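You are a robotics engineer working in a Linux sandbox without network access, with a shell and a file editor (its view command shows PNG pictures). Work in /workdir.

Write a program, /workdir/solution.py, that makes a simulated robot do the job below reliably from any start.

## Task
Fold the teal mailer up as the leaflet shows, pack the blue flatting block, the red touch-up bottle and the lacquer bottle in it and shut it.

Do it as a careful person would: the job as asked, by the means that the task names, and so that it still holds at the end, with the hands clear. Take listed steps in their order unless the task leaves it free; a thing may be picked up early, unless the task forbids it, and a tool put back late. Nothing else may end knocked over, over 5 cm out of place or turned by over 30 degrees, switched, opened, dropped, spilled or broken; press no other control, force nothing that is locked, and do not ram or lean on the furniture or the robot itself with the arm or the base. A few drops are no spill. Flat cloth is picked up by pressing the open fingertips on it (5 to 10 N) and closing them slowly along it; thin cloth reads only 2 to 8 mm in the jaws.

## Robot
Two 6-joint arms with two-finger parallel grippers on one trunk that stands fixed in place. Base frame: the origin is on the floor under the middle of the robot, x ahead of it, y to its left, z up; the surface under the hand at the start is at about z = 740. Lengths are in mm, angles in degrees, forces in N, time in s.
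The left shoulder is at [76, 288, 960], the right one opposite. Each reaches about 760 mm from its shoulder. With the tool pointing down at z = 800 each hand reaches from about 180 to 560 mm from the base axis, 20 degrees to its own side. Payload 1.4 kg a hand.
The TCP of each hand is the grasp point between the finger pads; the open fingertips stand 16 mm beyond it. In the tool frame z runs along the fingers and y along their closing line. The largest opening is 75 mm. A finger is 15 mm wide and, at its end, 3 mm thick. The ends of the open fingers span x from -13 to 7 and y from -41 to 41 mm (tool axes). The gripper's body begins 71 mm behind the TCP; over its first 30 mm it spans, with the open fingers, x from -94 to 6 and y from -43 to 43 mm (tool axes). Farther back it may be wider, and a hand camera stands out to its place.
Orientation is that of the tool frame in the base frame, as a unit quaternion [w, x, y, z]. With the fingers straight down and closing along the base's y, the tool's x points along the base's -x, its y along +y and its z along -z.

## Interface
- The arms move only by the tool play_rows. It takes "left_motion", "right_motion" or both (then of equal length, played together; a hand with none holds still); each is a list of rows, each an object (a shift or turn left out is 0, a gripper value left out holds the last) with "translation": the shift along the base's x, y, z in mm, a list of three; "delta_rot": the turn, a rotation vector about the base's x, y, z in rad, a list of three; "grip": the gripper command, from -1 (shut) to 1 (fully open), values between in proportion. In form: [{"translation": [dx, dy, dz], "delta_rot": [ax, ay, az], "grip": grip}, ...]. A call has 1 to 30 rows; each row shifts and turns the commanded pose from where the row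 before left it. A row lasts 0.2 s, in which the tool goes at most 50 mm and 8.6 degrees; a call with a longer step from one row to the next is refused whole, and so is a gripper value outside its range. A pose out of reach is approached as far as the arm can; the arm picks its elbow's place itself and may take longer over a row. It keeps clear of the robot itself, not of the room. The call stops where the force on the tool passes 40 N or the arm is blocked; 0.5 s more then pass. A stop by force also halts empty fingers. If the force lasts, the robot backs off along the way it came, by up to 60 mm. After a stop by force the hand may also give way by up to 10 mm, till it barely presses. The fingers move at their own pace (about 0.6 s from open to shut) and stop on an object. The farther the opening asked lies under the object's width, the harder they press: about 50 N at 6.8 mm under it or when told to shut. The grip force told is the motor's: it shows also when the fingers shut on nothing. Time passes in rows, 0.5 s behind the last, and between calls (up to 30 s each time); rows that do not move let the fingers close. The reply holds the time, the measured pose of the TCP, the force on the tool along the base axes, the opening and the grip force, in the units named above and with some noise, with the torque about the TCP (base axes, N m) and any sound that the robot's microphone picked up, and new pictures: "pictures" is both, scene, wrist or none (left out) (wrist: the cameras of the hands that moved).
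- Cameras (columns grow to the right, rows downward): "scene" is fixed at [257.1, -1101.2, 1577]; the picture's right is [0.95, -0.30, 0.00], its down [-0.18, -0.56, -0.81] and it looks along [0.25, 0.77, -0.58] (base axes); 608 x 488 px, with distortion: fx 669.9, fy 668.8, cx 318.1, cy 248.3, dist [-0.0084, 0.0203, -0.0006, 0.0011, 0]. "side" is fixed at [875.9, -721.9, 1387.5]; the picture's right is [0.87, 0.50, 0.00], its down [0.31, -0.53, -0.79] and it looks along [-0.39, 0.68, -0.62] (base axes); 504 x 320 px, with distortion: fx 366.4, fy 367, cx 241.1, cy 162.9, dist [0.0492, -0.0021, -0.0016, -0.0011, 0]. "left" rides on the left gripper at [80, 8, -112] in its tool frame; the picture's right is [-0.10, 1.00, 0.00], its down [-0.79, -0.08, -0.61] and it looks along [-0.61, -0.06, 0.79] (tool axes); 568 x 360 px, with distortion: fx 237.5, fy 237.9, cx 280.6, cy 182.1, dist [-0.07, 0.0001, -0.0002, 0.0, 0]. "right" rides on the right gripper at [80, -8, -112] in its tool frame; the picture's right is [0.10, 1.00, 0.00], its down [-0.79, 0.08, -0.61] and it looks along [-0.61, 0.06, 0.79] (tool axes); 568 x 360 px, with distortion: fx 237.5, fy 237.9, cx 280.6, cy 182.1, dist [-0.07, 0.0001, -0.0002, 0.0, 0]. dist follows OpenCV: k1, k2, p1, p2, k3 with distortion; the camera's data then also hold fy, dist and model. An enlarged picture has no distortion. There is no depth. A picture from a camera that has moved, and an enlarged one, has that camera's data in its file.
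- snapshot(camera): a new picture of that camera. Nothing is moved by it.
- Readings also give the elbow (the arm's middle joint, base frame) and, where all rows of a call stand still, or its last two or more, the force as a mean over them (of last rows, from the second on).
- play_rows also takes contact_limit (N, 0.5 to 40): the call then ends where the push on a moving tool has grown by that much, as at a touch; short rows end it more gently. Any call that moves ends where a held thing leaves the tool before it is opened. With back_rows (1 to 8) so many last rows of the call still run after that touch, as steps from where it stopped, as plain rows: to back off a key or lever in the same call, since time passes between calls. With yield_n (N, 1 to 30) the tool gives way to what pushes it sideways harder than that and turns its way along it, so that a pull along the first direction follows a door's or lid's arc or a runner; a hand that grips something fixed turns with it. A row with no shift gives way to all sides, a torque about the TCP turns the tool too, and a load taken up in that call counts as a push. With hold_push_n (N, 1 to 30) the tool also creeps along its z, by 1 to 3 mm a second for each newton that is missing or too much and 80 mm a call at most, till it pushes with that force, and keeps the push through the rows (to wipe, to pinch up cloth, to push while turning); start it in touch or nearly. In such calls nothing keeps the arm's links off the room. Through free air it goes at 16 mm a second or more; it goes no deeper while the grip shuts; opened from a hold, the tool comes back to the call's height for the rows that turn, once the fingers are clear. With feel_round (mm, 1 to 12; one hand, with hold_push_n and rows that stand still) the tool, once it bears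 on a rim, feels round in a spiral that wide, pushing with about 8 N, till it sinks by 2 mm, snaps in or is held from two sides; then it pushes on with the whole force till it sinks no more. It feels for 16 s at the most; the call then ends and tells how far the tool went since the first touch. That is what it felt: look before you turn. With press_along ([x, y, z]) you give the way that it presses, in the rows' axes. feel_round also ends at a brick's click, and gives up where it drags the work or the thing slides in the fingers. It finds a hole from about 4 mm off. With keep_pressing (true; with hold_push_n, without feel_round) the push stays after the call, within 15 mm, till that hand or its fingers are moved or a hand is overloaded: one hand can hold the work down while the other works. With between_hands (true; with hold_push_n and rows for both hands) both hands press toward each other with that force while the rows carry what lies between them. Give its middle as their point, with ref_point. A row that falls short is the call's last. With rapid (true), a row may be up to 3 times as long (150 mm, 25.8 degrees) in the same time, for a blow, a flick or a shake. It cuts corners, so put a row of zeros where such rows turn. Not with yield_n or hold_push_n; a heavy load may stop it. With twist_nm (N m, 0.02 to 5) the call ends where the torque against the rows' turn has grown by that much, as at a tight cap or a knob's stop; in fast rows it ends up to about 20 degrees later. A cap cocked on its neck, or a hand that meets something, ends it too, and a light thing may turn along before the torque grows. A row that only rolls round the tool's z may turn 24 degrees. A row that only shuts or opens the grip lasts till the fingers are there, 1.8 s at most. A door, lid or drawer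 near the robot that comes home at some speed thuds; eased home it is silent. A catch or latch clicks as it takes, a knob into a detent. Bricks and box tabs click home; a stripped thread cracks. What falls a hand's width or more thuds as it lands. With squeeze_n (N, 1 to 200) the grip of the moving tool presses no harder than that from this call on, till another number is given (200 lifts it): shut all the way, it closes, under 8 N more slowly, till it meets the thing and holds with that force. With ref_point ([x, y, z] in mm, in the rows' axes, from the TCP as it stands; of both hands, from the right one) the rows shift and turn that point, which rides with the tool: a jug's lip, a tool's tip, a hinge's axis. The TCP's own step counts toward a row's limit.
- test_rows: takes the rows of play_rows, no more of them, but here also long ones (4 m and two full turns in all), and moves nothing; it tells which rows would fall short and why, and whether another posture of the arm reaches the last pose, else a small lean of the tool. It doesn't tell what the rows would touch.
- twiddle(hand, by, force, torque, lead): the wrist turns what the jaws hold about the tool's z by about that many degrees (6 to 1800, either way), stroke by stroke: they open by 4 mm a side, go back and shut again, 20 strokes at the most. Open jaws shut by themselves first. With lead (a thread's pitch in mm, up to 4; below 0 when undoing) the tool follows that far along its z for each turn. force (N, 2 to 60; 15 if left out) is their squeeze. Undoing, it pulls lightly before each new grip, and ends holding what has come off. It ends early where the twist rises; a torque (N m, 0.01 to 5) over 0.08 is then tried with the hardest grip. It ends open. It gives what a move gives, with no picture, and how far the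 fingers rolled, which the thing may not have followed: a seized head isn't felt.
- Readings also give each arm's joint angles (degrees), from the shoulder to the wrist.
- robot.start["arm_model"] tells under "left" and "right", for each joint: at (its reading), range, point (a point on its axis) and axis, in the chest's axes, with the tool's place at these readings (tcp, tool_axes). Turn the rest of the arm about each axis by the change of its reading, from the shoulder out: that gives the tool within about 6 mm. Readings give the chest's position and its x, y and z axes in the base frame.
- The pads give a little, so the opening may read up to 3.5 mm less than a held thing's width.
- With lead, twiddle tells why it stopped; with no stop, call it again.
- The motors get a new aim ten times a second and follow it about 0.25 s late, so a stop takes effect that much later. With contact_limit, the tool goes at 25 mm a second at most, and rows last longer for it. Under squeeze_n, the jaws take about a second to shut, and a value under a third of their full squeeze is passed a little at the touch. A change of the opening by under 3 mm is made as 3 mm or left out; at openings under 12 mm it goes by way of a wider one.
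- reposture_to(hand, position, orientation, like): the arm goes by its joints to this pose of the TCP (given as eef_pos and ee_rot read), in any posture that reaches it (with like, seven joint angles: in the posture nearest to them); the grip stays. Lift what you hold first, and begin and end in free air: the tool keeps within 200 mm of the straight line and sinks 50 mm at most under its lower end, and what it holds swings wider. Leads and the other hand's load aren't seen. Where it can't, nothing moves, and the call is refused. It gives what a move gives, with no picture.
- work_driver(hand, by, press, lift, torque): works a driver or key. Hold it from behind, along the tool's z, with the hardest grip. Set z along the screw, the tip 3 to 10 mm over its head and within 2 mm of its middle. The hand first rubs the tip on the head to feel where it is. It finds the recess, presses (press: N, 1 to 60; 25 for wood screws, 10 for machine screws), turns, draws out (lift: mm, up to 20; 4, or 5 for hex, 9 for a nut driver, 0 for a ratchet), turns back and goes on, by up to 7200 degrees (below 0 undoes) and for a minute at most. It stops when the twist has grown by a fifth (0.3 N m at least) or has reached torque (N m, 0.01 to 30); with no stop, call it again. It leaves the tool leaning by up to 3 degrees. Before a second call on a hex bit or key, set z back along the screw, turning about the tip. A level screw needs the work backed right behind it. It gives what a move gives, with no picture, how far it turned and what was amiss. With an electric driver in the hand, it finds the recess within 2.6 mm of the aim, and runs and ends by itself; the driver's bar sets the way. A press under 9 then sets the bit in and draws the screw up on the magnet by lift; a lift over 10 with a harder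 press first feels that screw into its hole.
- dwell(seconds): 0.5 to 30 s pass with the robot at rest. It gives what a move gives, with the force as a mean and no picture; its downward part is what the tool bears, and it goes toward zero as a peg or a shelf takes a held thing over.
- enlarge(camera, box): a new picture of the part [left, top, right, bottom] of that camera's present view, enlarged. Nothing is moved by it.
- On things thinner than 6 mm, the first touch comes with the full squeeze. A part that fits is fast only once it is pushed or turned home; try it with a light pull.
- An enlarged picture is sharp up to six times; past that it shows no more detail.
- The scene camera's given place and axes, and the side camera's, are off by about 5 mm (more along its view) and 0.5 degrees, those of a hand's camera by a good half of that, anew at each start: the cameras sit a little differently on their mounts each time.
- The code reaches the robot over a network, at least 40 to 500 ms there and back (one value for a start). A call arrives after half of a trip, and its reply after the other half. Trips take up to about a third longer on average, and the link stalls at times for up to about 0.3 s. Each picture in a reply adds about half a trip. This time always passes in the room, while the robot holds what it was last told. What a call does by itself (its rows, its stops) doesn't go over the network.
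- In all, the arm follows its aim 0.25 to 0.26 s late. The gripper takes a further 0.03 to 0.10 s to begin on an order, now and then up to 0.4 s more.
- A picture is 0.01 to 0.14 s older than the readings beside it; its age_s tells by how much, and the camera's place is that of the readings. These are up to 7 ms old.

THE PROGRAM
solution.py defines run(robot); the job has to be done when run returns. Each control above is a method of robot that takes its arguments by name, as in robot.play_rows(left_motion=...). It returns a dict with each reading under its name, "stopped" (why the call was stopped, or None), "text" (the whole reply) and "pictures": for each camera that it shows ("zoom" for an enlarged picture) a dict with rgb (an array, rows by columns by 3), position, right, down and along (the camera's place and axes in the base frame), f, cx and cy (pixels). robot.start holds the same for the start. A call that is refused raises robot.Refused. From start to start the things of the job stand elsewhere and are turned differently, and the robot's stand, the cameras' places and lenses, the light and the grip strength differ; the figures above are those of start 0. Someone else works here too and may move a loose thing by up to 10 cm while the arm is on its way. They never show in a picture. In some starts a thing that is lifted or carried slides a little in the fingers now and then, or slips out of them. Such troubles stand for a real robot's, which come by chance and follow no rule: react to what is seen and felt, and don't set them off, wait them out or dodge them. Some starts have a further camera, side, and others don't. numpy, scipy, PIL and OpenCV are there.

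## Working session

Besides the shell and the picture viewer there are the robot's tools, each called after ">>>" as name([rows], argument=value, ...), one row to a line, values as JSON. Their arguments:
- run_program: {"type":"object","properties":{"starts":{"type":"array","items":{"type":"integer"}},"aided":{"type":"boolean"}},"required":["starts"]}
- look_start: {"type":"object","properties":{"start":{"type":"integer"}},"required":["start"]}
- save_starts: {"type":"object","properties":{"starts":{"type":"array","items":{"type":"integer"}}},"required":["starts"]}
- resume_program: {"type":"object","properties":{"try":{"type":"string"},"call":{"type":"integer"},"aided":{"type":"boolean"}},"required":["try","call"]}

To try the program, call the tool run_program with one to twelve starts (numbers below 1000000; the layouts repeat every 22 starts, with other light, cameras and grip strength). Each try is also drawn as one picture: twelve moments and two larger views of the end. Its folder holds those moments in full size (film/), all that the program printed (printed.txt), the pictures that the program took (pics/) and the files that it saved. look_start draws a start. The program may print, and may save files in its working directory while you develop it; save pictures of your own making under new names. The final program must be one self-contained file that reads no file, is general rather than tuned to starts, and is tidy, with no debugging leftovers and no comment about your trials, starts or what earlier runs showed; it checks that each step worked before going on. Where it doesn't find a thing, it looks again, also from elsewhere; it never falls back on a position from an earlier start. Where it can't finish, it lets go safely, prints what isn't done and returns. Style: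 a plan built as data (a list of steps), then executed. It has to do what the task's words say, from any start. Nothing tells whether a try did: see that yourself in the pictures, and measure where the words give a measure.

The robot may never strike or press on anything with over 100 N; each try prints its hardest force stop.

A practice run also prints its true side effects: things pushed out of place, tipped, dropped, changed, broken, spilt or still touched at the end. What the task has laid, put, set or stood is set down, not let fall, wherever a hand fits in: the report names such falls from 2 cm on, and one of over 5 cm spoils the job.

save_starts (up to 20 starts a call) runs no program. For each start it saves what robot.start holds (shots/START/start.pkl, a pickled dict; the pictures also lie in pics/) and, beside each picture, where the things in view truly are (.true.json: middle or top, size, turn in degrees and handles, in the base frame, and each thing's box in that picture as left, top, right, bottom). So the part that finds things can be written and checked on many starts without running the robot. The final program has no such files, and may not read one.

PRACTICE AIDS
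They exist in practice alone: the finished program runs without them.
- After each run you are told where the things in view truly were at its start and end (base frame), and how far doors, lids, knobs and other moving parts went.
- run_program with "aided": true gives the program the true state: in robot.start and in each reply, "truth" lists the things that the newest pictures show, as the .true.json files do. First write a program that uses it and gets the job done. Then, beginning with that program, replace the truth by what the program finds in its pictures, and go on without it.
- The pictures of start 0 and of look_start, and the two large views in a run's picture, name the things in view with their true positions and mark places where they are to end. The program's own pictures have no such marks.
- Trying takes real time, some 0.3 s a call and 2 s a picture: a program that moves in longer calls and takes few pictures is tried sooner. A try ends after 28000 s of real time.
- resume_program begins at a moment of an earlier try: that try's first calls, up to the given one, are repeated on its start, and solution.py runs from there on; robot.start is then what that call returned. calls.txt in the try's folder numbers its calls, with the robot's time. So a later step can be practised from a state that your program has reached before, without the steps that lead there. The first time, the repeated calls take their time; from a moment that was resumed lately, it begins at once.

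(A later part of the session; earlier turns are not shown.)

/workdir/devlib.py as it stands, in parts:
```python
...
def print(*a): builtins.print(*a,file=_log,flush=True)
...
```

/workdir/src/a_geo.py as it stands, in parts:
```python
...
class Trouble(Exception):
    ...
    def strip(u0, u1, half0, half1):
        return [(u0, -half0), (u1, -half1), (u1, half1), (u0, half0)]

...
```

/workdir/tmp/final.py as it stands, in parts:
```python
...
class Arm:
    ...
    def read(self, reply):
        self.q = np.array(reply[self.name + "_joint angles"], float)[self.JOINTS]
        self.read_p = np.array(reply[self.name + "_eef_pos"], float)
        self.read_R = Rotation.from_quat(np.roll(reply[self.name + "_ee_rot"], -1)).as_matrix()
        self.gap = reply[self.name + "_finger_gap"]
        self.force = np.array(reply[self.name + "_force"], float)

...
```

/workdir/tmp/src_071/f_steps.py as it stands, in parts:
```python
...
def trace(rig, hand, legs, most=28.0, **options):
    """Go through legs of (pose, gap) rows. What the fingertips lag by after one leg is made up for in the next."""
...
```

```bash
cd /workdir; sed -n 133,147p runs/100_start65/calls.txt | cut -c1-330; grep -n "STOP\|stop" runs/100_start65/log.txt | head -5 | cut -c1-250; grep -c . runs/100_start65/log.txt; grep -n "stroke\|look" runs/100_start65/log.txt | sed -n 25,80p | cut -c1-160 | awk 'NR%4==1'; cat src/z_dev.py | head -120
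```

```text
133 207.8 s play_rows
134 210.4 s play_rows
135 212.2 s play_rows
136 214.0 s play_rows
137 214.3 s snapshot
138 214.8 s snapshot
139 215.2 s enlarge
140 217.7 s play_rows
141 219.1 s play_rows
142 220.5 s play_rows
143 222.1 s play_rows
144 224.5 s play_rows
145 226.1 s play_rows
146 228.0 s play_rows
147 228.3 s snapshot
140
83:look 263 [0.91 0.88 0.93] [489.4 123.5 740. 0. 0. 123.7]  | true [499.0, 119.0, 742.0] y123.0 t0
89:look 285 [0.75 0.93 0.89] [489.5 123.7 740. 0. 0. 123.7]  | true [499.0, 119.0, 742.0] y123.0 t0
93:look 305 [0.74 0.93 0.90] [489.4 123.8 740. 0. 0. 123.7]  | true [499.0, 119.0, 742.0] y123.0 t0
97:look 325 [0.76 0.94 0.88] [489.5 123.8 740. 0. 0. 123.7]  | true [499.0, 119.0, 742.0] y123.0 t0
101:look 345 [0.76 0.94 0.90] [489.5 123.8 740. 0. 0. 123.7]  | true [499.0, 119.0, 742.0] y123.0 t0
105:look 365 [0.76 0.93 0.89] [489.5 123.8 740. 0. 0. 123.7]  | true [499.0, 119.0, 742.0] y123.0 t0
109:look 385 [0.77 0.94 0.88] [489.5 123.8 740. 0. 0. 123.7]  | true [499.0, 119.0, 742.0] y123.0 t0
118:stroke right [-190. 69. 0.] [537.5 -72.7 740. ] [618.5 -38.6 740. ] [515.5 129. 136.6]
122:stroke right [-190. 69. 0.] [537.5 -72.6 740. ] [618.5 -38.5 740. ] [515.5 129.1 136.6]
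126:stroke right [-190. 69. 0.] [537.5 -72.6 740. ] [618.5 -38.6 740. ] [515.5 129.1 136.6]
130:stroke right [-190. 69. 0.] [537.5 -72.6 740. ] [618.5 -38.5 740. ] [515.5 129.1 136.6]
134:stroke right [-190. 69. 0.] [537.5 -72.6 740. ] [618.5 -38.5 740. ] [515.5 129.1 136.6]
138:stroke right [-190. 69. 0.] [537.5 -72.6 740. ] [618.5 -38.6 740. ] [515.6 129. 136.6]
# ---------------------------------------------------------------- DEV ONLY
import os, pickle, traceback
np.set_printoptions(precision=1, suppress=True, linewidth=220, legacy='1.25')
_log = open('log.txt', 'w'); TRUTH = {}
def _fmt(x):
    if isinstance(x, (float, np.floating)): return '%.2f' % x if abs(x) < 2 else '%.1f' % x
    if isinstance(x, (list, tuple)): return '[' + ' '.join(_fmt(y) for y in x) + ']'
    if isinstance(x, dict): return '{' + ' '.join(f'{k}:{_fmt(v)}' for k, v in x.items()) + '}'
    return ' '.join(str(x).split())
def note(*a): print(*[_fmt(x) for x in a], file=_log, flush=True)
def _short(n):
    n = n[12:].replace(' wall top', ' top').replace(' wall', '').replace('lid wing', 'wing').replace(' flap', ''); return n
class Spy:
    def __init__(s, robot, n=0): s.r = robot; s.n = n; s.start = robot.start; s.Refused = robot.Refused; s.fresh = {}; s.note(robot.start)
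    def note(s, r):
        for l in r.get('text', '').split('\n'):
            if l and not l.startswith(('time', 'left_', 'right_', 'chest', 'left joints allow', 'right joints allow', 'taken', 'mean')) and 'times; it has' not in l and 'stops so far' not in l: note('  #', s.n, l[:260])
        for t in r.get('truth') or []:
            if isinstance(t, dict) and ('bottle' in t['name'] or 'block' in t['name']) and t['name'] in TRUTH and np.linalg.norm(np.subtract(t['centre'], TRUTH[t['name']]['centre'])) > 4: note('  ! moved', s.n, t['name'][:7], TRUTH[t['name']]['centre'], t['centre'], t['tilt'])
            if isinstance(t, dict): TRUTH[t['name']] = s.fresh[t['name']] = t
    def __getattr__(s, name):
        def call(**k):
            s.n += 1
            try: r = getattr(s.r, name)(**k)
            except s.Refused as e: note('  # REFUSED', s.n, str(e)[:260]); raise
            s.note(r); s.last = r; return r
        return call
def truth_of(n):
    t = TRUTH.get(n); return 'T%s y%s t%s' % ([round(x) for x in t['centre']], t['yaw'], t['tilt']) if t else ''
def keep(rig, v):
    _save(rig, v, False); pickle.dump(dict(image=v.image.astype(np.uint8), p=v.p, R=v.R, f=v.f, c=v.centre, dist=v.dist, truth=dict(rig.robot.fresh)), open('i%03d.pkl' % rig.robot.n, 'wb'))
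def _abbr(n): return ''.join(w[0] for w in n.split()).upper() if ' ' in n else n
def truth_line(rig):
    f = rig.robot.fresh; m = f.get('teal mailer')
    return ('%s y%s t%s ' % (m['centre'], m['yaw'], m['tilt']) if m else '') + ' '.join('%s=%.*f' % (_abbr(_short(n)), FINE, t['now']) for n, t in sorted(f.items()) if 'now' in t and abs(t['now']) > 1.5 and (not ONLY or _abbr(_short(n)) in ONLY))
def _save(rig, v, overlay):
    k = 1.0 if v.size[0] > 560 else 1.2
    im = cv2.resize(v.image[..., ::-1].clip(0, 255).astype(np.uint8), None, fx=k, fy=k)
    if overlay:
        e = expected_edges(rig.mailer.frames(), v); d, ok = find_edges(v, e, 3)
        for p, o in zip(e['pixel'], ok): cv2.circle(im, (round(k * p[0]), round(k * p[1])), 1, (0, 255, 255) if o else (0, 0, 255), -1)
    cv2.imwrite('v%03d_%s.jpg' % (rig.robot.n, v.name), im)
def _keep(rig, views, before=None):
    arms = rig.arms
    pickle.dump(dict(views=views, x=before or (rig.known.x, rig.known.cov), truth=dict(rig.robot.fresh), arms=arms), open('k%03d.pkl' % rig.robot.n, 'wb'))
def peek(rig, *cams, half=230.):
    rig.robot.fresh = {}
    for c in cams: _save(rig, rig.picture(c, rig.mailer.at(0, 20, 50), half), False)
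    note('   peek', rig.robot.n, truth_line(rig))
_look = Rig.look; _fit_any = Estimate.fit_any; LASTFIT = []
def _dev_fit_any(s, views, tries):
    r = _fit_any(s, views, tries); LASTFIT[:] = views, r; return r
Estimate.fit_any = _dev_fit_any
_vinit = View.__init__
def _dev_vinit(s, name, picture, arm=None): _vinit(s, name, picture, arm); s.raw = picture if arm or picture['f'] > 700 else None
View.__init__ = _dev_vinit
def _dev_look(rig, *cams, **k):
    before = (rig.known.x.copy(), rig.known.cov.copy())
    rig.robot.fresh = {}
    try: _look(rig, *cams, **k)
    except Trouble: note('   badlook', LASTFIT[1], truth_line(rig)); raise
    m = rig.mailer; views, rig.shares = LASTFIT
    if getattr(rig, 'loud', 0) and abs(m['back']) > 20: pickle.dump(dict(pics=[v.raw for v in views], q=[getattr(v, 'q', None) for v in views], tool=[getattr(v, 'tool_R', None) for v in views], names=cams, x=before, truth=dict(rig.robot.fresh), k=k), open('k%03d.pkl' % rig.robot.n, 'wb'))
    if getattr(rig, 'loud', 0) and not rig.known.cov[0, 0]:
        for v in views: _save(rig, v, True)
        note('   look', rig.robot.n, rig.shares, m.state[:6], ' '.join('%s=%.0f' % (_abbr(n), m[n]) for n in CREASES if abs(m[n]) > 1.5), '| true', truth_line(rig))
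    return views
Rig.look = _dev_look
_trace = open('trace.txt', 'w'); _take = Rig.take
def _dev_take(rig, reply):
    r = _take(rig, reply); m = rig.mailer
    print(rig.robot.n, traceback.extract_stack()[-4].name, ' | '.join('%s tip%s aim%s g%.0f F%s' % (h[0], _fmt(m.local(a.tip()).round().astype(int)), _fmt(m.local(a.aim[0] + a.aim[1] @ TIP).round().astype(int)), a.gap, _fmt((a.force @ m.R).round().astype(int))) for h, a in rig.arms.items()), file=_trace, flush=True)
    return r
Rig.take = _dev_take
def _dump(rig, name):
    r, rig.robot = rig.robot, None
    import copyreg, io
    class P(pickle.Pickler):
        def reducer_override(s, o):
            if type(o) in (Rig, Arm, Estimate, View, Mailer, Thing): return (object.__new__, (object,)) if 0 else (dict, (), None, None, iter([('__cls__', type(o).__name__)] + list(vars(o).items())))
            return NotImplemented
    P(open(name, 'wb')).dump((rig, r.n, TRUTH)); rig.robot = r
def _revive(o, seen):
    if id(o) in seen: return seen[id(o)]
    if isinstance(o, dict):
        if '__cls__' in o:
            x = seen[id(o)] = object.__new__(globals()[o['__cls__']]); vars(x).update({k: _revive(v, seen) for k, v in o.items() if k != '__cls__'}); return x
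        x = seen[id(o)] = {}; x.update({k: _revive(v, seen) for k, v in o.items()}); return x
    if isinstance(o, list): return [_revive(v, seen) for v in o]
    return o
def run(robot):
    first = 0
    if RESUME:
        first = RESUME[1]; d, n, t = pickle.load(open('../%s/ck%d.pkl' % (RESUME[0] if '_' in RESUME[0] else RESUME[0] + '_' + os.getcwd().split('_')[-1], first), 'rb')); rig = _revive(d, {}); TRUTH.update(t); rig.robot = Spy(robot, n); vars(rig).setdefault('locked', set()); [vars(a).setdefault('push', np.zeros(3)) for a in rig.arms.values()]
    else: rig = Rig(Spy(robot))
    plan = make_plan(); rig.loud = 1
    def logged(step):
        def call(rig, *a):
            if step is not check: note('--', step.__name__, a, rig.robot.n)
            try: step(rig, *a)
            except Exception as e: note('FAILED', rig.robot.n, [f.name for f in traceback.extract_tb(e.__traceback__)][1:], repr(e), '' if isinstance(e, Trouble) else traceback.format_exc()[-400:]); raise
        return call
    try:
        for i, (goal, steps) in list(enumerate(plan))[first:LAST]:
            note('== step', i, goal, 'call', rig.robot.n); _dump(rig, 'ck%d.pkl' % i)
            if not achieve(rig, goal, [(logged(f), *a) for f, *a in steps], ATTEMPTS): return
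        if LAST is None: rest(rig)
        note('== end', i + 1, 'call', rig.robot.n); _dump(rig, 'ck%d.pkl' % (i + 1))
    except Exception as e: note('CRASH', traceback.format_exc()[-500:])

# forced slips for practice: DROP = {colour: [(u, v, w), ...]}
_carry = carry
def carry(rig, thing, route, goal):
    if rig.locked and DROP.get(thing.colour) and abs(rig.mailer.local(goal[0])[0]) < 77:
        u, v, w = DROP[thing.colour].pop(0); m = rig.mailer
        p = goal[0] + m.at(u, v, w) - vec(*(goal[0] + goal[1] @ TIP)[:2], TABLE)
        rig.move(thing.hand, *route[:-2], (vec(p[0], p[1], route[-1][0][2] + 14), goal[1]), (p, goal[1]), step=25)
        width = rig.arms[thing.hand].gap; rig.grip(thing.hand, width + 10); rig.wait(1); note('DROPPED', truth_of(thing.name))
        thing.p = vec(*rig.arms[thing.hand].tip()[:2], thing.p[2])
        release(rig, thing, min(75, width + 12), max(0, TABLE + 120 - rig.arms[thing.hand].tip()[2]) * UP); rig.recover(thing.hand); look_again(rig, thing)
```

```bash
cd /workdir; awk '/== step 2/,0' runs/100_start70/log.txt | cut -c1-250 | head -70
```

```text
== step 2 crease the front and back walls call 170
-- turn_blank [] 170
-- overhang_front [] 170
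overhang -70.7 [440.5 39.6 -80.7]
look 182 [0.79 0.69 0.69] [334.6 46. 740. 0. 0. -89.9]  | true [331.0, 44.0, 742.0] y-90.0 t0
overhang 29.4 [334.6 46. -89.9]
-- lift_blank [] 182
seesaw 744.4 [229.7 89.6 739.1] 250.0 [1. 1.4 4.6]
pinch 2.2
look 202 [0.64 0.55] [421.8 -4.2 763.1 1.3 13.6 -95.5] back=6 lid=7 RO=7 RT=10 RI=10 | true [419.0, -7.0, 764.0] y-96.0 t14 RI=10 RO=7 RT=10
-- take_front [] 202
pinch 2.2
-- fold_back [] 208
peek 214 [352.0, -6.0, 763.0] y-78.0 t16 back=8 front=38 lid=7
peek 220 [413.0, 8.0, 788.0] y-78.0 t108 back=108 front=-3
look 233 [0.78 0.78 0.87] [400.9 -11.7 740. 0. 0. -91.1] front=50 back=47 | true [397.0, -14.0, 741.0] y-92.0 t0 front=50
== step 3 fold the front and back walls up call 233
-- fold_front [] 233
# 250 stopped in row 1 (right hand): the force on the tool passed its limit at 40 N (the readings are from after the stop); the commanded pose is now the measured one
[ -7. -16.6 34.1] [-1.1 -0.2 1.9] [44.1 31.1 10.1]
peek 251 [405.0, -13.0, 741.0] y-95.0 t0 back=46 front=133
-- press_back [] 254
[13. -0.2 39.3] [15. 0. 31.7] [-2.2 -1.3 11. ]
peek 274 [399.0, -13.0, 741.0] y-101.0 t0 back=145 front=76 LBE=-19 lid=2 RBE=-19
look 285 [0.83 0.94 0.81] [ 329.5 -28.4 740. 0. 0. -128.1] front=75 back=87 lid=3 | true [326.0, -31.0, 741.0] y-129.0 t0 back=88 front=76 RBE=-12
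== step 4 fold the left front ear in call 285
-- hold_front [right] 285
# 287 right hand out of reach, approached as far as the arm can: row 2 (row 2: the arm would meet the robot's body; short by 10.0 mm and 0.0 degrees)
# 288 right hand out of reach, approached as far as the arm can: row 1 (row 1: the arm would meet the robot's body; short by 6.0 mm and 0.0 degrees)
# 289 right hand out of reach, approached as far as the arm can: row 1 (row 1: the arm would meet the robot's body; short by 7.0 mm and 0.0 degrees)
# 290 right hand out of reach, approached as far as the arm can: row 1 (row 1: the arm would meet the robot's body; short by 6.0 mm and 0.0 degrees)
# 291 right hand out of reach, approached as far as the arm can: row 1 (row 1: the arm would meet the robot's body; short by 5.0 mm and 0.0 degrees)
pinch 5.3
FAILED 291 [hold_front pinch] Trouble('the right hand missed the front wall') 
# 299 right hand out of reach, approached as far as the arm can: row 2 (row 2: the arm would meet the robot's body; short by 19.0 mm and 7.0 degrees)
look 304 [0.54 0.46 0.48] [ 290. 17.4 740. 0. 0. -148.1] front=73 back=77 lid=3 | true [286.0, 12.0, 743.0] y-149.0 t2 back=86 front=74 LBE=-12 lid=-14 RBE=-12 tuck=-7
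-- hold_front [right] 304
# 306 right hand out of reach, approached as far as the arm can: row 2 (row 2: the arm would meet the robot's body; short by 12.0 mm and 0.0 degrees)
# 307 right hand out of reach, approached as far as the arm can: row 1 (row 1: the arm would meet the robot's body; short by 6.0 mm and 0.0 degrees)
# 308 right hand out of reach, approached as far as the arm can: row 1 (row 1: the arm would meet the robot's body; short by 7.0 mm and 0.0 degrees)
# 309 right hand out of reach, approached as far as the arm can: row 1 (row 1: the arm would meet the robot's body; short by 7.0 mm and 0.0 degrees)
# 310 right hand out of reach, approached as far as the arm can: row 1 (row 1: the arm would meet the robot's body; short by 6.0 mm and 0.0 degrees)
pinch 0.00
FAILED 310 [hold_front pinch] Trouble('the right hand missed the front wall') 
look 323 [0.61 0.60 0.55] [ 293.4 15.7 740. 0. -0. -147.9] front=71 back=77 lid=3 | true [287.0, 12.0, 742.0] y-149.0 t1 back=85 front=72 lid=-14 RBE=-12 tuck=-7
-- hold_front [right] 323
# 325 right hand out of reach, approached as far as the arm can: row 2 (row 2: the arm would meet the robot's body; short by 11.0 mm and 0.0 degrees)
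# 326 right hand out of reach, approached as far as the arm can: row 1 (row 1: the arm would meet the robot's body; short by 7.0 mm and 0.0 degrees)
# 327 right hand out of reach, approached as far as the arm can: row 1 (row 1: the arm would meet the robot's body; short by 7.0 mm and 0.0 degrees)
# 328 right hand out of reach, approached as far as the arm can: row 1 (row 1: the arm would meet the robot's body; short by 7.0 mm and 0.0 degrees)
# 329 right hand out of reach, approached as far as the arm can: row 1 (row 1: the arm would meet the robot's body; short by 5.0 mm and 0.0 degrees)
pinch 0.00
FAILED 329 [hold_front pinch] Trouble('the right hand missed the front wall') 
```

```bash
cd /workdir; cat src/g_walls.py
```

```text
# ---------------------------------------------------------------- the front and back walls and their ears

# where the left hand carries the blank by its front wall
PINCH_U, PINCH_HEIGHT, PINCH_LEAN = -50, 27, 30


def lower_tip(R, gap):
    """The inner corner of the lower fingertip, in the tool's axes."""
    return vec(0, -np.sign(R[2, 1]) * gap / 2, 16)


def pinch(rig, hand, closing=(), what="card"):
    """Shut the fingers, on the way through some poses, and check that they hold one thickness of card."""
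    arm = rig.arms[hand]
    rig.play({hand: rig.line(hand, closing, 6) + [closing[-1] if closing else arm.aim] * 4}, {hand: 0})
    note("pinch", arm.gap)
    if not 1 < arm.gap < 5:
        raise Trouble(f"the {hand} hand missed the {what}")


def draw_back(rig, hand, by=60):
    rig.shift(hand, -by * rig.arms[hand].aim[1][:, 2], step=15)


def lift_blank(rig):
    """Pressing on the overhang tips the blank up, so that the right hand gets a finger under the end of a side wall."""
    m, left = rig.mailer, rig.arms["left"]
    spot = m.at(-45, -105, CARD)
    R = at_the_edge(spot[0])
    side = tool(leaning(-m.u, 62), UP, -m.v)

    def under(u, gap, height=7):
        return tip_at(m.at(u, 12, height), side, lower_tip(side, gap))

    rig.move("right", under(250, 44, 70), under(240, 44, 15), gap=44)
    press_on(rig, "left", vec(rig.edge + 14, spot[1], spot[2]), R, 5)
    level = left.tip()[2]
    rig.move("left", *[tip_at(vec(x, spot[1], level + 14), R) for x in (rig.edge + 14, spot[0])], push=NO_PUSH, step=12)
    settle(rig, "left", spot, (1, 1, 0))
    rig.shift("left", -14 * UP, step=4)
    settle(rig, "left", vec(0, 0, level - 0.3 * (rig.edge - left.tip()[0])), (0, 0, 1), within=1.2, tries=5, step=3)
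    note("seesaw", level, left.tip(), rig.edge, left.force)
    rig.move("right", under(236, 44), step=5)
    settle(rig, "right", m.at(236, 12, 7), offset=lower_tip(side, 44))
    rig.move("right", under(195, 44), step=8)
    pinch(rig, "right", [under(195, 3, 10)], "side wall")
    rig.shift("left", -14 * R[:, 2], step=5)
    draw_back(rig, "left", 110)
    rest(rig, "left")
    to = Mailer.lying(min(425, rig.edge + 182), 0, -95)
    pitch = turn(-to.u, 18)
    R = to.R @ m.R.T @ side
    rig.move("right", tip_at(to.at(190, 12, 22), R), tip_at(to.at(190, 12, 40), pitch @ R), step=15, swing=4)
    rig.known.suppose({"x": (to["x"], 8), "y": (0, 8), "z": (TABLE + 22, 8),
                       "tilt x": (-15 * to.u[0], 4), "tilt y": (15, 4), "yaw": (to["yaw"], 4),
                       "back": (8, 4), "lid": (7, 4), "right outer": (8, 5), "right top": (10, 5), "right inner": (10, 5),
                       "left outer": (0, 4), "front": (0, 2)})
    rig.move("left", watching(left, to.at(-20, -40, 30), 300, 20, 60))
    rig.look("left", "scene", tries=40)


def wall_pose(m, crease, wall):
    """The pose that pinches the front wall, given a point on its crease and its angle from the bench."""
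    level = unit([*m.v[:2], 0])
    up = unit(np.cross(np.cross(m.u, -level * cos(wall) + UP * sin(wall)), m.u))
    return tip_at(crease + PINCH_HEIGHT * up, tool(-up * cos(PINCH_LEAN) + m.u * sin(PINCH_LEAN), np.cross(up, m.u), -m.u))


def take_front(rig):
    """The left hand takes the lifted blank over by its front wall."""
    m = rig.mailer
    tip = m.on("front", PINCH_U, -49 - PINCH_HEIGHT)
    R = wall_pose(m, tip, 47)[1]
    rig.move("left", tip_at(tip - 60 * R[:, 2] + 40 * UP, R), tip_at(tip - 60 * R[:, 2], R), gap=64)
    rig.move("left", tip_at(tip, R), step=12)
    pinch(rig, "left", what="front wall")
    rig.grip("right", 40)
    draw_back(rig, "right", 28)
    rig.move("right", tip_at(m.on("right inner", 245, 12) + 110 * UP, tool(leaning(-m.u, 35), m.v + UP, -m.u)))


def swung(m, floor, wall, lift=0):
    """The pose that holds the front wall, with the floor raised about the back crease. Both angles from the bench."""
    return wall_pose(m, m.at(PINCH_U, 49 - 98 * cos(floor), CARD / 2 + 98 * sin(floor) + lift), wall)


def work_place(rig):
    """Where the box is made: on the bench, and within both hands' reach up to the top of its lid."""
    beyond = max(0, rig.edge - 324)
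    return Mailer.lying(394 + beyond, -8 - beyond, -91)


def fold_back(rig):
    """Crease the back wall: it stays on the bench while the floor is swung over it by the front wall."""
    m = Mailer.lying(342, -5, -77)
    rig.move("left", swung(m, 22, 55), step=15, swing=4)
    press_on(rig, "right", m.at(50, 180, CARD), tool(leaning(-m.u + 0.2 * m.v, 35), m.v, -m.u), 14)
    peek(rig, "scene", half=300)
    for floor, wall in ((40, 58), (65, 72), (90, 88), (120, 104)):
        along = -m.v * cos(floor) + UP * sin(floor)
        rig.move("left", swung(m, floor, wall), step=9, swing=5, push=3 * np.cross(along, m.u) - 2.5 * along)
    peek(rig, "scene", "right", half=300)
    rig.move("left", swung(m, 100, 92, 2), swung(m, 80, 78, 2), swung(m, 65, 66, 2), step=12, push=NO_PUSH)
    lift_off(rig, "right", 20)
    rig.shift("right", 110 * m.u + 15 * m.v + 110 * UP)
    rest(rig, "right")
    m = work_place(rig)
    rig.move("left", swung(m, 45, 50, 18), swung(m, 15, 45, 8), swung(m, 0, 55), swung(m, 0, 104), step=15)
    rig.move("left", swung(m, 0, 54), step=15)
    rig.grip("left", 24)
    draw_back(rig, "left", 70)
    rig.known.suppose({key: (0, 0) for key in Mailer.KEYS})
    rig.known.suppose({"x": (m["x"], 8), "y": (m["y"], 8), "z": (TABLE, 0), "yaw": (m["yaw"], 3),
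                       "front": (48, 8), "back": (55, 8), "lid": (0, 4)})
    survey(rig)


def survey(rig, *hands, tries=30):
    """Draw the hands back to where their cameras see the whole mailer, and look."""
    hands = hands or HANDS
    poses = {hand: watching(rig.arms[hand], rig.mailer.at(-45 * OUTWARD[hand], 0, 45), 330, 5, 15, 19) for hand in hands}
    rig.play({hand: rig.line(hand, [pose]) for hand, pose in poses.items()})
    for hand in hands:
        rig.recover(hand)
    rig.look(*hands, "scene", tries=tries)


def check(rig, crease, least, most):
    """A crease, as last seen, has to stand between two angles."""
    if not least < rig.mailer[crease] < most:
        raise Trouble(f"the {crease} stands at {rig.mailer[crease]:.0f} degrees")
    rig.known.expect(crease, None, min(3, rig.known.spread(crease)))


def moved(rig, by=5, **creases):
    """The mailer may have slid, and these creases, unless locked, are thought to rest at (angle, spread)."""
    rig.known.loosen(["x", "y"], by)
    rig.known.loosen(["yaw"], by / 2)
    guesses = {key.replace("_", " "): guess for key, guess in creases.items()}
    rig.known.suppose({key: guess for key, guess in guesses.items() if key not in rig.locked})


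def fold_front(rig):
    """Push the front wall well past upright, so that it springs back to about upright.

    The right hand goes on holding the floor down, since the lid's weight could now tip the blank over.
    """
    m = rig.mailer

    def along(angle):
        return UP * sin(angle) - m.v * cos(angle)

    def against(angle, radius=47):
        point = m.at(-5, -49, CARD / 2) + radius * along(angle) - 4 * along(angle + 90)
        return tip_at(point, tool(leaning(m.v + 0.3 * m.u, np.interp(angle, (70, 148), (35, 50))), m.v, -m.u))

    first = m["front"]
    if first > 74 or m["back"] > 65:
        return
    start = against(first - 27, 62)
    press_on(rig, "right", m.at(50, 26, CARD), tool(leaning(-m.u, 40), m.v, m.u), 20, hover=90)
    rig.move("left", (start[0] + 70 * UP - 30 * m.u, start[1]), start, gap=0)
    rig.move("left", against(first - 5), step=8)
    sweep(rig, "left", against, lambda angle: along(angle + 90), np.linspace(first + 18, 143, 6), 4, 20)
    note(m.local(rig.arms["left"].tip()), rig.arms["left"].force, m.local(rig.arms["right"].tip())), peek(rig, "scene")
    rig.wait(25)
    rig.move("left", against(135), against(110), against(80), against(55, 70), step=12, push=NO_PUSH)
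    rig.shift("left", 90 * UP - 70 * m.u)
    moved(rig, 3, front=(82, 6))


def press_back(rig):
    """Draw the standing lid forward and press on the back wall, so that it is bent well past upright too."""
    m, arm = rig.mailer, rig.arms["right"]

    def behind(angle, radius=None, off=6):
        radius = radius or np.interp(angle, (120, 135, 148), (135, 100, 58))
        return steepest(arm, m.at(15, 49 + radius * cos(angle) + off * sin(angle), radius * sin(angle) - off * cos(angle)))

    first = m["back"] + m["lid"] * 2 / 3
    press_on(rig, "left", m.at(-178, 10, CARD), tool(leaning(m.u, 40), m.v, -m.u), 12)
    if arm.push.any():
        lift_off(rig, "right", 100)
    rig.move("right", behind(100, 255), behind(80, 255), behind(first, 250, 25), gap=0)
    rig.move("right", behind(first, 240, 45), behind(first, 180, 45), step=15)
    rig.move("right", *[behind(angle, 180, 25) for angle in np.arange(first + 10, 80, 12)],
             behind(90, 180), behind(105, 165), behind(120), step=12)
    sweep(rig, "right", behind, lambda angle: -UP, (132, 142, 149, 153), 4, 20)
    note(m.local(arm.tip()), m.local(behind(153)[0] + behind(153)[1] @ TIP), arm.force), peek(rig, "scene", "left")
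    rig.wait(25)
    rig.move("right", behind(135, 75), behind(120), behind(105, 165), behind(90, 185), behind(78, 190, 35),
             step=10, push=NO_PUSH)
    rig.move("right", behind(78, 250, 25))
    lift_off(rig, "left", 100)
    moved(rig, 3, back=(86, 6), lid=(0, 5))
    rig.move("right", behind(115, 260))
    survey(rig)


def hold_pose(m, hand):
    """The pose that pinches the upright front wall from the hand's own side, its wrist well out of the other's way."""
    inward = m.u * OUTWARD[hand]
    return tip_at(m.at(-26 * OUTWARD[hand], -49, 37), tool(leaning(inward, 47), m.v, -inward))


def hold_front(rig, hand, within=20):
    """Pinch the front wall and bear down on it. A box that has strayed is drawn back to its place."""
    if rig.holder == hand:
        return
    let_go(rig)
    m, place = rig.mailer, work_place(rig)
    p, R = hold_pose(m, hand)
    out = -m.v * 35 * cos(m["front"])
    rig.move(hand, (p + out + 75 * UP, R), gap=40, squeeze_n=200)
    rig.move(hand, (p + out, R), step=12)
    settle(rig, hand, p + out, offset=np.zeros(3))
    pinch(rig, hand, [(p, R)], "front wall")
    rig.holder = hand
    strayed = np.linalg.norm(m.p - place.p) > within or abs(wrap(m["yaw"] - place["yaw"])) > 0.45 * within
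    if strayed:
        rig.move(hand, hold_pose(place, hand), step=6, swing=2)
        rig.known.suppose({key: (place[key], 5) for key in ("x", "y", "yaw")})
    rig.bear(hand, -10 * UP)
    moved(rig, 3, front=(90, 2))
    if strayed:
        survey(rig, OTHER[hand])


def let_go(rig):
    hand, rig.holder = rig.holder, None
    if hand:
        rig.bear(hand, NO_PUSH, 3)
        rig.grip(hand, 36)
        rig.shift(hand, 75 * UP, step=15)
        moved(rig, 2, front=(None, 4))
        survey(rig)


def fold_ear(rig, hand, wall):
    """Push an ear well past square. One that already stands square enough, or behind a raised wall, is left alone."""
    m, name, s, t = rig.mailer, f"{hand} {wall} ear", -OUTWARD[hand], 1 if wall == "back" else -1
    if m[name] > 81 or m[f"{hand} outer"] > 25:
        return
    hinge = m.at(82.4 * s, t * (49 + 20 * cos(m[wall])), 15)

    def along(angle):
        return s * m.u * cos(angle) - t * m.v * sin(angle)

    def against(angle, radius=33, off=4):
        R = tool(leaning(-s * m.u + m.v * (wall == "back") * angle / 450, 40), m.v, UP) @ turn(UP, -22 * s)
        return tip_at(hinge + radius * along(angle) - off * along(angle + 90), R)

    p, R = against(0, 33, 24)
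    rig.move(hand, (p + 70 * s * m.u + 110 * UP - 90 * m.v * (wall == "back"), R), (p + 60 * s * m.u + 15 * UP, R), gap=0)
    rig.move(hand, (p, R), step=15)
    settle(rig, hand, p, offset=np.zeros(3), within=3)
    sweep(rig, hand, against, lambda angle: along(angle + 90), np.linspace(25, 152 if m[name] < 50 else 160, 6), 2, 16)
    note(m.local(rig.arms[hand].tip()), m.local(against(145)[0] + against(145)[1] @ TIP), m.local(rig.arms[OTHER[hand]].tip())), peek(rig, hand)
    rig.wait(15)
    rig.move(hand, against(120), against(90), against(55, 36), step=10, push=NO_PUSH)
    rig.shift(hand, 60 * s * m.u + 60 * UP)
    moved(rig, 3, **{name: (88, 10), wall: (None, 4)})
    survey(rig, hand)
```

```bash
cd /workdir; sed -n 234,286p runs/100_start70/trace.txt | cut -c1-170
```

```text
234 press_on l tip[-112 -82 202] aim[-114 -82 202] g24 F[ 0 -1 1] | r tip[50 25 94] aim[50 26 93] g0 F[ 1 -3 0]
235 press_on l tip[-112 -82 202] aim[-114 -82 202] g24 F[ 0 0 -1] | r tip[49 27 16] aim[50 26 13] g0 F[-1 0 1]
236 press_on l tip[-112 -82 202] aim[-114 -82 202] g24 F[0 0 0] | r tip[49 27 7] aim[50 26 3] g0 F[0 0 2]
237 press_on l tip[-112 -81 202] aim[-114 -82 202] g24 F[ 0 -1 -1] | r tip[52 25 3] aim[50 26 3] g0 F[ 0 0 20]
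238 fold_front l tip[ -4 -108 23] aim[ -5 -108 22] g0 F[-2 0 1] | r tip[52 24 3] aim[50 26 3] g0 F[-1 -1 19]
239 fold_front l tip[ -4 -86 30] aim[ -5 -85 32] g0 F[-1 0 0] | r tip[52 24 3] aim[50 26 3] g0 F[ 0 -1 20]
240 sweep l tip[ -5 -63 46] aim[ -5 -70 44] g0 F[-1 -2 -2] | r tip[52 24 3] aim[50 26 3] g0 F[ 0 -1 19]
241 sweep l tip[ -4 -64 47] aim[ -5 -76 42] g0 F[ 0 -1 -1] | r tip[52 24 3] aim[50 26 3] g0 F[ 0 -1 20]
242 sweep l tip[ -5 -65 47] aim[ -6 -80 39] g0 F[ 0 0 -2] | r tip[52 24 3] aim[50 26 3] g0 F[ 2 -1 20]
243 sweep l tip[ -5 -63 47] aim[ -6 -72 42] g0 F[ 1 -2 0] | r tip[52 24 3] aim[50 26 3] g0 F[ 1 -1 20]
244 sweep l tip[ -5 -52 48] aim[ -6 -57 43] g0 F[-1 -1 0] | r tip[52 24 3] aim[50 26 3] g0 F[ 0 -1 18]
245 sweep l tip[ -5 -41 43] aim[ -6 -40 42] g0 F[ 0 -4 2] | r tip[52 24 3] aim[50 26 3] g0 F[ 1 -1 19]
246 sweep l tip[ -6 -38 43] aim[ -6 -36 44] g0 F[-2 -5 1] | r tip[52 24 3] aim[50 26 3] g0 F[ 1 -1 19]
247 sweep l tip[ -6 -28 36] aim[ -5 -22 41] g0 F[-1 -4 2] | r tip[52 24 3] aim[50 26 3] g0 F[-1 0 19]
248 sweep l tip[ -7 -22 31] aim[ -4 -10 37] g0 F[-1 -7 6] | r tip[52 25 3] aim[50 26 3] g0 F[ 0 0 19]
249 sweep l tip[ -7 -20 30] aim[-3 -4 38] g0 F[-3 -8 6] | r tip[52 25 3] aim[50 26 3] g0 F[ 0 -1 19]
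250 sweep l tip[ -7 -17 34] aim[-2 0 40] g0 F[ 0 -1 2] | r tip[44 31 10] aim[50 26 3] g0 F[1 0 1]
251 fold_front l tip[ -7 -17 34] aim[ -7 -17 34] g0 F[ 0 -1 2] | r tip[44 31 10] aim[44 31 10] g0 F[1 0 1]
252 call l tip[ -7 -17 34] aim[ -7 -17 34] g0 F[ 0 -1 2] | r tip[46 29 7] aim[44 31 10] g0 F[0 0 1]
253 fold_front l tip[ -5 -93 50] aim[ -5 -92 57] g0 F[2 0 0] | r tip[46 29 7] aim[44 31 10] g0 F[0 0 0]
254 shift l tip[-74 -93 142] aim[-75 -92 147] g0 F[ 1 0 -1] | r tip[46 29 7] aim[44 31 10] g0 F[0 0 0]
255 press_on l tip[-180 8 59] aim[-178 10 63] g0 F[ 0 -2 0] | r tip[46 29 7] aim[44 31 10] g0 F[0 1 0]
256 press_back l tip[-178 9 61] aim[-178 10 63] g0 F[-1 3 -2] | r tip[46 29 7] aim[44 31 10] g0 F[1 0 0]
257 press_on l tip[-179 12 16] aim[-178 10 13] g0 F[ 0 -1 1] | r tip[46 29 7] aim[44 31 10] g0 F[-1 0 0]
258 press_on l tip[-178 13 6] aim[-178 10 3] g0 F[ 0 -1 2] | r tip[46 29 7] aim[44 31 10] g0 F[0 0 0]
259 press_on l tip[-180 12 4] aim[-178 10 3] g0 F[-1 1 15] | r tip[46 29 7] aim[44 31 10] g0 F[0 0 0]
260 press_back l tip[-180 12 4] aim[-178 10 3] g0 F[-1 0 13] | r tip[ 22 224 152] aim[ 15 238 165] g0 F[ 1 -1 1]
261 press_back l tip[-179 11 4] aim[-178 10 3] g0 F[-1 0 14] | r tip[ 28 240 131] aim[ 15 205 100] g0 F[0 5 4]
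262 press_back l tip[-180 10 4] aim[-178 10 3] g0 F[ 0 -1 12] | r tip[ 16 -32 132] aim[ 15 -13 120] g0 F[ 2 -2 1]
263 sweep l tip[-180 10 4] aim[-178 10 3] g0 F[ 0 0 13] | r tip[ 21 -24 75] aim[ 15 -18 84] g0 F[-1 1 2]
264 sweep l tip[-180 10 4] aim[-178 10 3] g0 F[-1 0 13] | r tip[ 20 -23 75] aim[ 11 -14 89] g0 F[2 0 0]
265 sweep l tip[-180 10 4] aim[-178 10 3] g0 F[ 0 1 13] | r tip[ 16 -17 79] aim[ 8 -11 95] g0 F[ 2 -1 1]
266 sweep l tip[-180 10 4] aim[-178 10 3] g0 F[ 0 0 12] | r tip[ 14 -10 62] aim[ 7 -1 67] g0 F[0 0 5]
267 sweep l tip[-180 10 4] aim[-178 10 3] g0 F[-1 1 13] | r tip[14 -8 57] aim[ 7 0 60] g0 F[-1 0 4]
268 sweep l tip[-180 10 4] aim[-178 10 3] g0 F[ 0 0 13] | r tip[15 3 45] aim[ 8 11 39] g0 F[ 0 -2 7]
269 sweep l tip[-180 10 4] aim[-178 10 3] g0 F[ 0 1 11] | r tip[15 4 42] aim[ 7 11 32] g0 F[ 1 -3 10]
270 sweep l tip[-180 10 4] aim[-178 10 3] g0 F[ 0 0 11] | r tip[13 2 40] aim[ 7 7 26] g0 F[ 0 0 12]
271 sweep l tip[-180 10 4] aim[-178 10 3] g0 F[ 0 0 12] | r tip[14 1 40] aim[ 8 6 26] g0 F[ 0 -1 10]
272 sweep l tip[-180 10 4] aim[-178 10 3] g0 F[ 0 0 13] | r tip[13 0 39] aim[ 9 6 26] g0 F[ 1 -2 11]
273 press_back l tip[-180 10 4] aim[-178 10 3] g0 F[ 0 0 13] | r tip[13 0 39] aim[ 9 6 26] g0 F[ 1 -2 11]
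274 press_back l tip[-180 10 4] aim[-178 10 3] g0 F[ 0 0 13] | r tip[13 0 39] aim[ 9 6 26] g0 F[ 1 -2 11]
275 call l tip[-180 10 4] aim[-178 10 3] g0 F[-1 0 12] | r tip[14 0 38] aim[ 9 6 26] g0 F[1 0 9]
276 press_back l tip[-179 10 4] aim[-178 10 3] g0 F[ 0 0 13] | r tip[ 22 116 174] aim[ 15 123 179] g0 F[ 1 -1 -1]
277 press_back l tip[-179 10 4] aim[-178 10 3] g0 F[-1 0 13] | r tip[ 21 119 224] aim[ 15 125 239] g0 F[ 0 -1 -1]
278 lift_off l tip[-178 7 10] aim[-179 10 12] g0 F[ 0 -1 -1] | r tip[ 21 120 226] aim[ 15 125 239] g0 F[ 0 -1 -1]
279 shift l tip[-178 9 101] aim[-179 10 104] g0 F[ 0 1 -1] | r tip[ 21 120 226] aim[ 15 125 239] g0 F[0 1 1]
280 press_back l tip[-177 9 101] aim[-179 10 104] g0 F[ 0 0 -1] | r tip[ 22 -59 230] aim[ 15 -55 238] g0 F[-2 1 1]
281 press_back l tip[-109 -76 200] aim[-110 -75 202] g0 F[ 1 1 -1] | r tip[117 -81 196] aim[110 -75 202] g0 F[-2 2 0]
282 press_back l tip[-109 -76 200] aim[-110 -75 202] g0 F[ 0 0 -1] | r tip[112 -75 200] aim[110 -75 202] g0 F[-1 1 1]
283 _dev_look l tip[-109 -76 200] aim[-110 -75 202] g0 F[ 0 0 -1] | r tip[112 -75 200] aim[110 -75 202] g0 F[-1 1 1]
284 _dev_look l tip[-109 -76 200] aim[-110 -75 202] g0 F[ 0 0 -1] | r tip[112 -75 200] aim[110 -75 202] g0 F[-1 1 1]
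285 _dev_look l tip[-109 -76 200] aim[-110 -75 202] g0 F[ 0 0 -1] | r tip[112 -75 200] aim[110 -75 202] g0 F[-1 1 1]
286 hold_front l tip[-98 -80 200] aim[-100 -80 202] g0 F[ 0 0 -1] | r tip[ 23 -56 119] aim[ 26 -58 112] g40 F[0 1 2]
```

```bash
cd /workdir; for d in runs/09[0-9]_start* runs/100_start*; do awk -v d=$d '/^--/{s=$2" "$3" "$4} /passed its limit|blocked/{print d, s, substr($0,1,70)}' $d/log.txt; done | cut -c6-150; cat src/b_arm.py | sed -n 1,140p
```

```text
090_start17 pack [cream] 532 # 559 stopped in row 3 (left hand): the force on the tool passed its l
090_start17 pack [cream] 532 # 572 stopped in row 3 (left hand): the force on the tool passed its l
093_start43 turn_blank [] 86 # 91 stopped in row 9 (right hand): the force on the tool passed its l
093_start44 tuck_in [] 617 # 620 stopped in row 3 (left hand): the force on the tool passed its l
093_start44 tuck_in [] 617 # 621 stopped in row 1 (left hand): the arm was blocked (hand on somet
093_start45 turn_blank [] 91 # 96 stopped in row 13 (right hand): the arm was blocked (hand on some
093_start49 lift_blank [] 169 # 184 stopped in row 5 (right hand): the force on the tool passed its 
100_start60 lock_side [right] 362 # 378 stopped in row 1 (right hand): the force on the tool passed its 
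100_start64 lock_side [right] 359 # 377 stopped in row 1 (right hand): the force on the tool passed its 
100_start66 lock_side [right] 397 # 414 stopped in row 1 (right hand): the force on the tool passed its 
100_start70 fold_front [] 233 # 250 stopped in row 1 (right hand): the force on the tool passed its 
100_start71 lift_blank [] 203 # 218 stopped in row 5 (right hand): the force on the tool passed its 
# ---------------------------------------------------------------- the arms

class Arm:
    """One arm's kinematics, and the errors between its readings and where the hand truly is.

    error: joint offsets (6, degrees), sag under its weight (6, degrees), camera mount (3 mm, 3 degrees).
    """
    JOINTS = [0, 1, 3, 4, 5, 6]
    ERROR_SPREAD = vec(1.2, 1.8, 2.2, 3, 3, 3, 0, .3, .5, .7, .3, 0, 2.2, 2.2, 2.2, .3, .3, .3)
    PLAY_SPREAD = vec(.1, .1, .12, .25, .25, .25)
    STIFFNESS = vec(80, 80, 80, 10, 10, 10)

    def __init__(self, name, start):
        model, chest = start["arm_model"][name], np.array(start["chest position"], float)
        self.name = name
        self.q0 = np.array(model["at"], float)[self.JOINTS]
        self.limits = np.array(model["range"], float)[self.JOINTS]
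        self.points = np.array(model["point"], float)[self.JOINTS] + chest
        self.axes = np.array([unit(model["axis"][j]) for j in self.JOINTS])
        self.tcp = np.array(model["tcp"], float) + chest
        self.R0 = Rotation.from_matrix(np.array(model["tool_axes"]).T).as_matrix()
        self.base = vec(*self.points[0][:2], TABLE)
        self.error = np.zeros(18)
        self.read(start)
        self.resync()
        self.unsure = False

    def read(self, reply):
        self.q = np.array(reply[self.name + "_joint angles"], float)[self.JOINTS]
        self.read_p = np.array(reply[self.name + "_eef_pos"], float)
        self.read_R = Rotation.from_quat(np.roll(reply[self.name + "_ee_rot"], -1)).as_matrix()
        self.gap = reply[self.name + "_finger_gap"]
        self.force = np.array(reply[self.name + "_force"], float)

    def resync(self):
        """After a stop the robot's command is where the hand has got to."""
        self.command, self.aim, self.aim_q = (self.read_p, self.read_R), self.pose(), self.q
        self.push, self.unsure = np.zeros(3), True

    def forward(self, q):
        R, t, points, axes = np.eye(3), np.zeros(3), [], []
        for point, axis, angle in zip(self.points, self.axes, q - self.q0):
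            points.append(R @ point + t)
            axes.append(R @ axis)
            joint = turn(axis, angle)
            R, t = R @ joint, t + R @ (point - joint @ point)
        return R @ self.tcp + t, R @ self.R0, np.array(points), np.array(axes)

    def inverse(self, p, R, q=None):
        """Joint angles for a pose, and how far they keep from their limits (below zero: out of reach)."""
        q = vec(bearing(p - self.base), 40, 90, 35, 90, 0) if q is None else q
        for _ in range(30):
            p_now, R_now, points, axes = self.forward(q)
            miss = np.r_[p - p_now, 200 * rotvec(R @ R_now.T)]
            if np.linalg.norm(miss) < 0.2:
                q = wrap(q)
                return q, np.minimum(q - self.limits[:, 0], self.limits[:, 1] - q).min()
            J = np.vstack([np.cross(axes, p_now - points).T, 200 * axes.T])
            step = np.degrees(J.T @ np.linalg.solve(J @ J.T + 9 * np.eye(6), miss))
            q = q + step * min(1, 25 / np.abs(step).max())
        return np.clip(wrap(q), *self.limits.T), -90.0

    def offsets(self, q, error):
        p, _, points, axes = self.forward(q)
        return error[:6] + error[6:12] * (np.cross(p - points, -UP) * axes).sum(1) / 400

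    def drift(self, q, error, play=0):
        """The rigid motion (R, t) from the hand as read at these joint angles to the true hand."""
        p0, R0 = self.forward(q)[:2]
        p1, R1 = self.forward(q + self.offsets(q, error) + play)[:2]
        return R1 @ R0.T, p1 - R1 @ R0.T @ p0

    def pose(self):
        R, t = self.drift(self.q, self.error)
        return R @ self.read_p + t, R @ self.read_R

    def tip(self, offset=TIP):
        p, R = self.pose()
        return p + R @ offset

    def command_for(self, p, R, push=np.zeros(3)):
        """The pose to ask for so that the hand truly goes to (p, R) while its fingertips push with a force."""
        q, margin = self.inverse(p, R, self.aim_q)
        if margin > -20:
            self.aim_q = q - self.offsets(q, self.error)
        drift, t = self.drift(self.aim_q, self.error)
        p0, R0, points, axes = self.forward(self.aim_q)
        give = np.cross(axes, p0 + R0 @ TIP - points) @ push / 1000 / self.STIFFNESS
        p1, R1 = self.forward(self.aim_q + np.degrees(give))[:2]
        return drift.T @ (p - t) + p1 - p0, R1 @ R0.T @ drift.T @ R


def tool(along, closing, camera):
    """The hand's orientation: fingers along one direction, closing along another, its camera toward a third."""
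    z = unit(along)
    x = unit(np.cross(closing, z))
    x = x if x @ camera > 0 else -x
    return np.column_stack([x, np.cross(z, x), z])


def leaning(toward, tilt):
    """A direction that leans from straight down toward a level one."""
    return unit([toward[0], toward[1], 0]) * sin(tilt) - UP * cos(tilt)


def raised(pose, height):
    return pose[0] + height * UP, pose[1]


def tip_at(point, R, offset=TIP):
    """The pose that puts a point of the hand (the fingertips, unless told otherwise) at a place."""
    return point - R @ offset, R
```

```bash
cd /workdir; cat > tmp/strokes.py <<'E'
import re,glob,numpy as np
rows=[]
for d in sorted(glob.glob('runs/0[89]*_start*')+glob.glob('runs/1*_start*')):
    try: L=open(d+'/log.txt').read().split('\n'); T={int(l.split()[0]):l for l in open(d+'/trace.txt') if l.split()}
    except: continue
    for i,l in enumerate(L):
        if l.startswith('stroke'):
            hand=l.split()[1]; a=[np.array(x.split(),float) for x in re.findall(r'\[([^\]]*)\]',l)]
            nxt=[x for x in L[i+1:i+6] if x.strip().startswith('look')]
            if not nxt: continue
            n=int(nxt[0].split()[1])
            ks=[k for k in range(n-9,n) if k in T and T[k].split()[1]=='turn_blank']
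            if not ks: continue
            t=T[ks[-1]].split('|')[hand=='right']; b=[np.array(x.split(),float) for x in re.findall(r'\[([^\]]*)\]',t)]
            base=np.array([76,288 if hand=='left' else -288]); r=a[1][:2]-base; w=a[2][:2]-a[1][:2]
            rows.append((d[5:],hand,np.linalg.norm(r),r@w/np.linalg.norm(r)/np.linalg.norm(w),np.linalg.norm(w),np.linalg.norm(b[0]-b[1]),b[2][2]))
print(len(rows))
seen=set()
for r in rows:
    if (r[3]>0.55 or r[5]>25) and (r[0],round(r[2]/10)) not in seen: seen.add((r[0],round(r[2]/10))); print('%s %s r=%.0f out=%.2f len=%.0f lag=%.0f Fz=%.0f'%r)
import collections
a=np.array([r[2:] for r in rows if not r[0].endswith('65')])
for lo,hi in ((-1,-.6),(-.6,-.2),(-.2,.2),(.2,.6),(.6,1.01)):
    s=a[(a[:,1]>=lo)&(a[:,1]<hi)]; print(lo,hi,len(s),np.median(s[:,3]),s[:,3].max(),np.median(s[:,4]),s[:,4].max())
E
python tmp/strokes.py | tail -60
```

```text
193
087_start0 left r=457 out=0.77 len=167 lag=11 Fz=2
087_start0 left r=246 out=0.98 len=67 lag=22 Fz=3
087_start17 left r=492 out=-0.94 len=272 lag=27 Fz=5
087_start18 right r=233 out=0.78 len=269 lag=31 Fz=5
087_start18 right r=414 out=0.62 len=68 lag=29 Fz=5
087_start23 right r=473 out=0.90 len=138 lag=112 Fz=0
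087_start23 right r=524 out=0.86 len=88 lag=10 Fz=3
087_start30 right r=219 out=0.71 len=271 lag=19 Fz=4
087_start30 right r=411 out=0.67 len=108 lag=11 Fz=4
087_start5 left r=417 out=0.78 len=177 lag=8 Fz=0
087_start5 left r=529 out=0.65 len=98 lag=10 Fz=0
092_start32 left r=244 out=0.70 len=271 lag=36 Fz=5
092_start33 left r=348 out=0.83 len=225 lag=5 Fz=6
092_start33 right r=398 out=-0.86 len=244 lag=25 Fz=5
092_start34 left r=239 out=0.85 len=271 lag=53 Fz=1
092_start37 right r=307 out=0.99 len=176 lag=38 Fz=5
092_start37 right r=374 out=0.84 len=177 lag=15 Fz=4
093_start39 left r=295 out=-0.24 len=272 lag=38 Fz=4
093_start39 right r=323 out=0.71 len=269 lag=12 Fz=1
093_start39 left r=492 out=-1.00 len=137 lag=26 Fz=2
093_start40 right r=232 out=0.78 len=269 lag=24 Fz=5
093_start40 right r=410 out=0.64 len=78 lag=21 Fz=4
093_start43 right r=503 out=0.97 len=98 lag=80 Fz=0
093_start43 right r=289 out=1.00 len=271 lag=7 Fz=1
093_start44 left r=448 out=0.78 len=177 lag=10 Fz=1
093_start45 right r=473 out=0.90 len=138 lag=151 Fz=0
093_start45 left r=396 out=0.70 len=148 lag=63 Fz=9
093_start49 left r=418 out=0.78 len=177 lag=9 Fz=0
093_start52 right r=217 out=0.71 len=271 lag=16 Fz=2
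093_start55 left r=350 out=0.84 len=225 lag=48 Fz=6
093_start55 left r=514 out=0.59 len=127 lag=10 Fz=0
093_start55 left r=232 out=0.66 len=271 lag=9 Fz=1
093_start55 left r=411 out=0.74 len=98 lag=7 Fz=0
100_start61 left r=493 out=-0.94 len=272 lag=31 Fz=4
100_start61 left r=439 out=-0.99 len=98 lag=33 Fz=4
100_start62 right r=236 out=0.78 len=269 lag=34 Fz=5
100_start62 right r=411 out=0.62 len=68 lag=25 Fz=4
100_start65 right r=503 out=0.97 len=98 lag=92 Fz=23
100_start65 right r=509 out=1.00 len=88 lag=82 Fz=22
100_start66 right r=541 out=-0.93 len=272 lag=27 Fz=4
100_start66 left r=452 out=0.78 len=177 lag=9 Fz=1
100_start66 left r=258 out=0.83 len=68 lag=12 Fz=2
100_start67 right r=477 out=0.91 len=128 lag=118 Fz=23
100_start67 right r=513 out=0.88 len=98 lag=9 Fz=2
100_start67 right r=524 out=0.87 len=78 lag=11 Fz=0
100_start67 right r=533 out=0.86 len=78 lag=10 Fz=1
100_start67 right r=539 out=0.85 len=68 lag=12 Fz=0
100_start67 left r=453 out=-0.56 len=78 lag=26 Fz=2
100_start67 left r=581 out=-0.96 len=177 lag=32 Fz=3
100_start71 left r=416 out=0.79 len=167 lag=7 Fz=2
100_start71 left r=515 out=0.66 len=98 lag=8 Fz=0
100_start71 left r=527 out=0.64 len=98 lag=8 Fz=1
-1 -0.6 50 18.867962264113206 32.93933818400121 3.0 6.0
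-0.6 -0.2 17 14.0 37.97367509209505 2.0 5.0
-0.2 0.2 20 13.071100793761616 16.34013463836819 2.0 4.0
0.2 0.6 26 10.486354196509156 19.313207915827967 2.0 7.0
0.6 1.01 44 12.083045973594572 167.73789077009405 2.0 23.0
```

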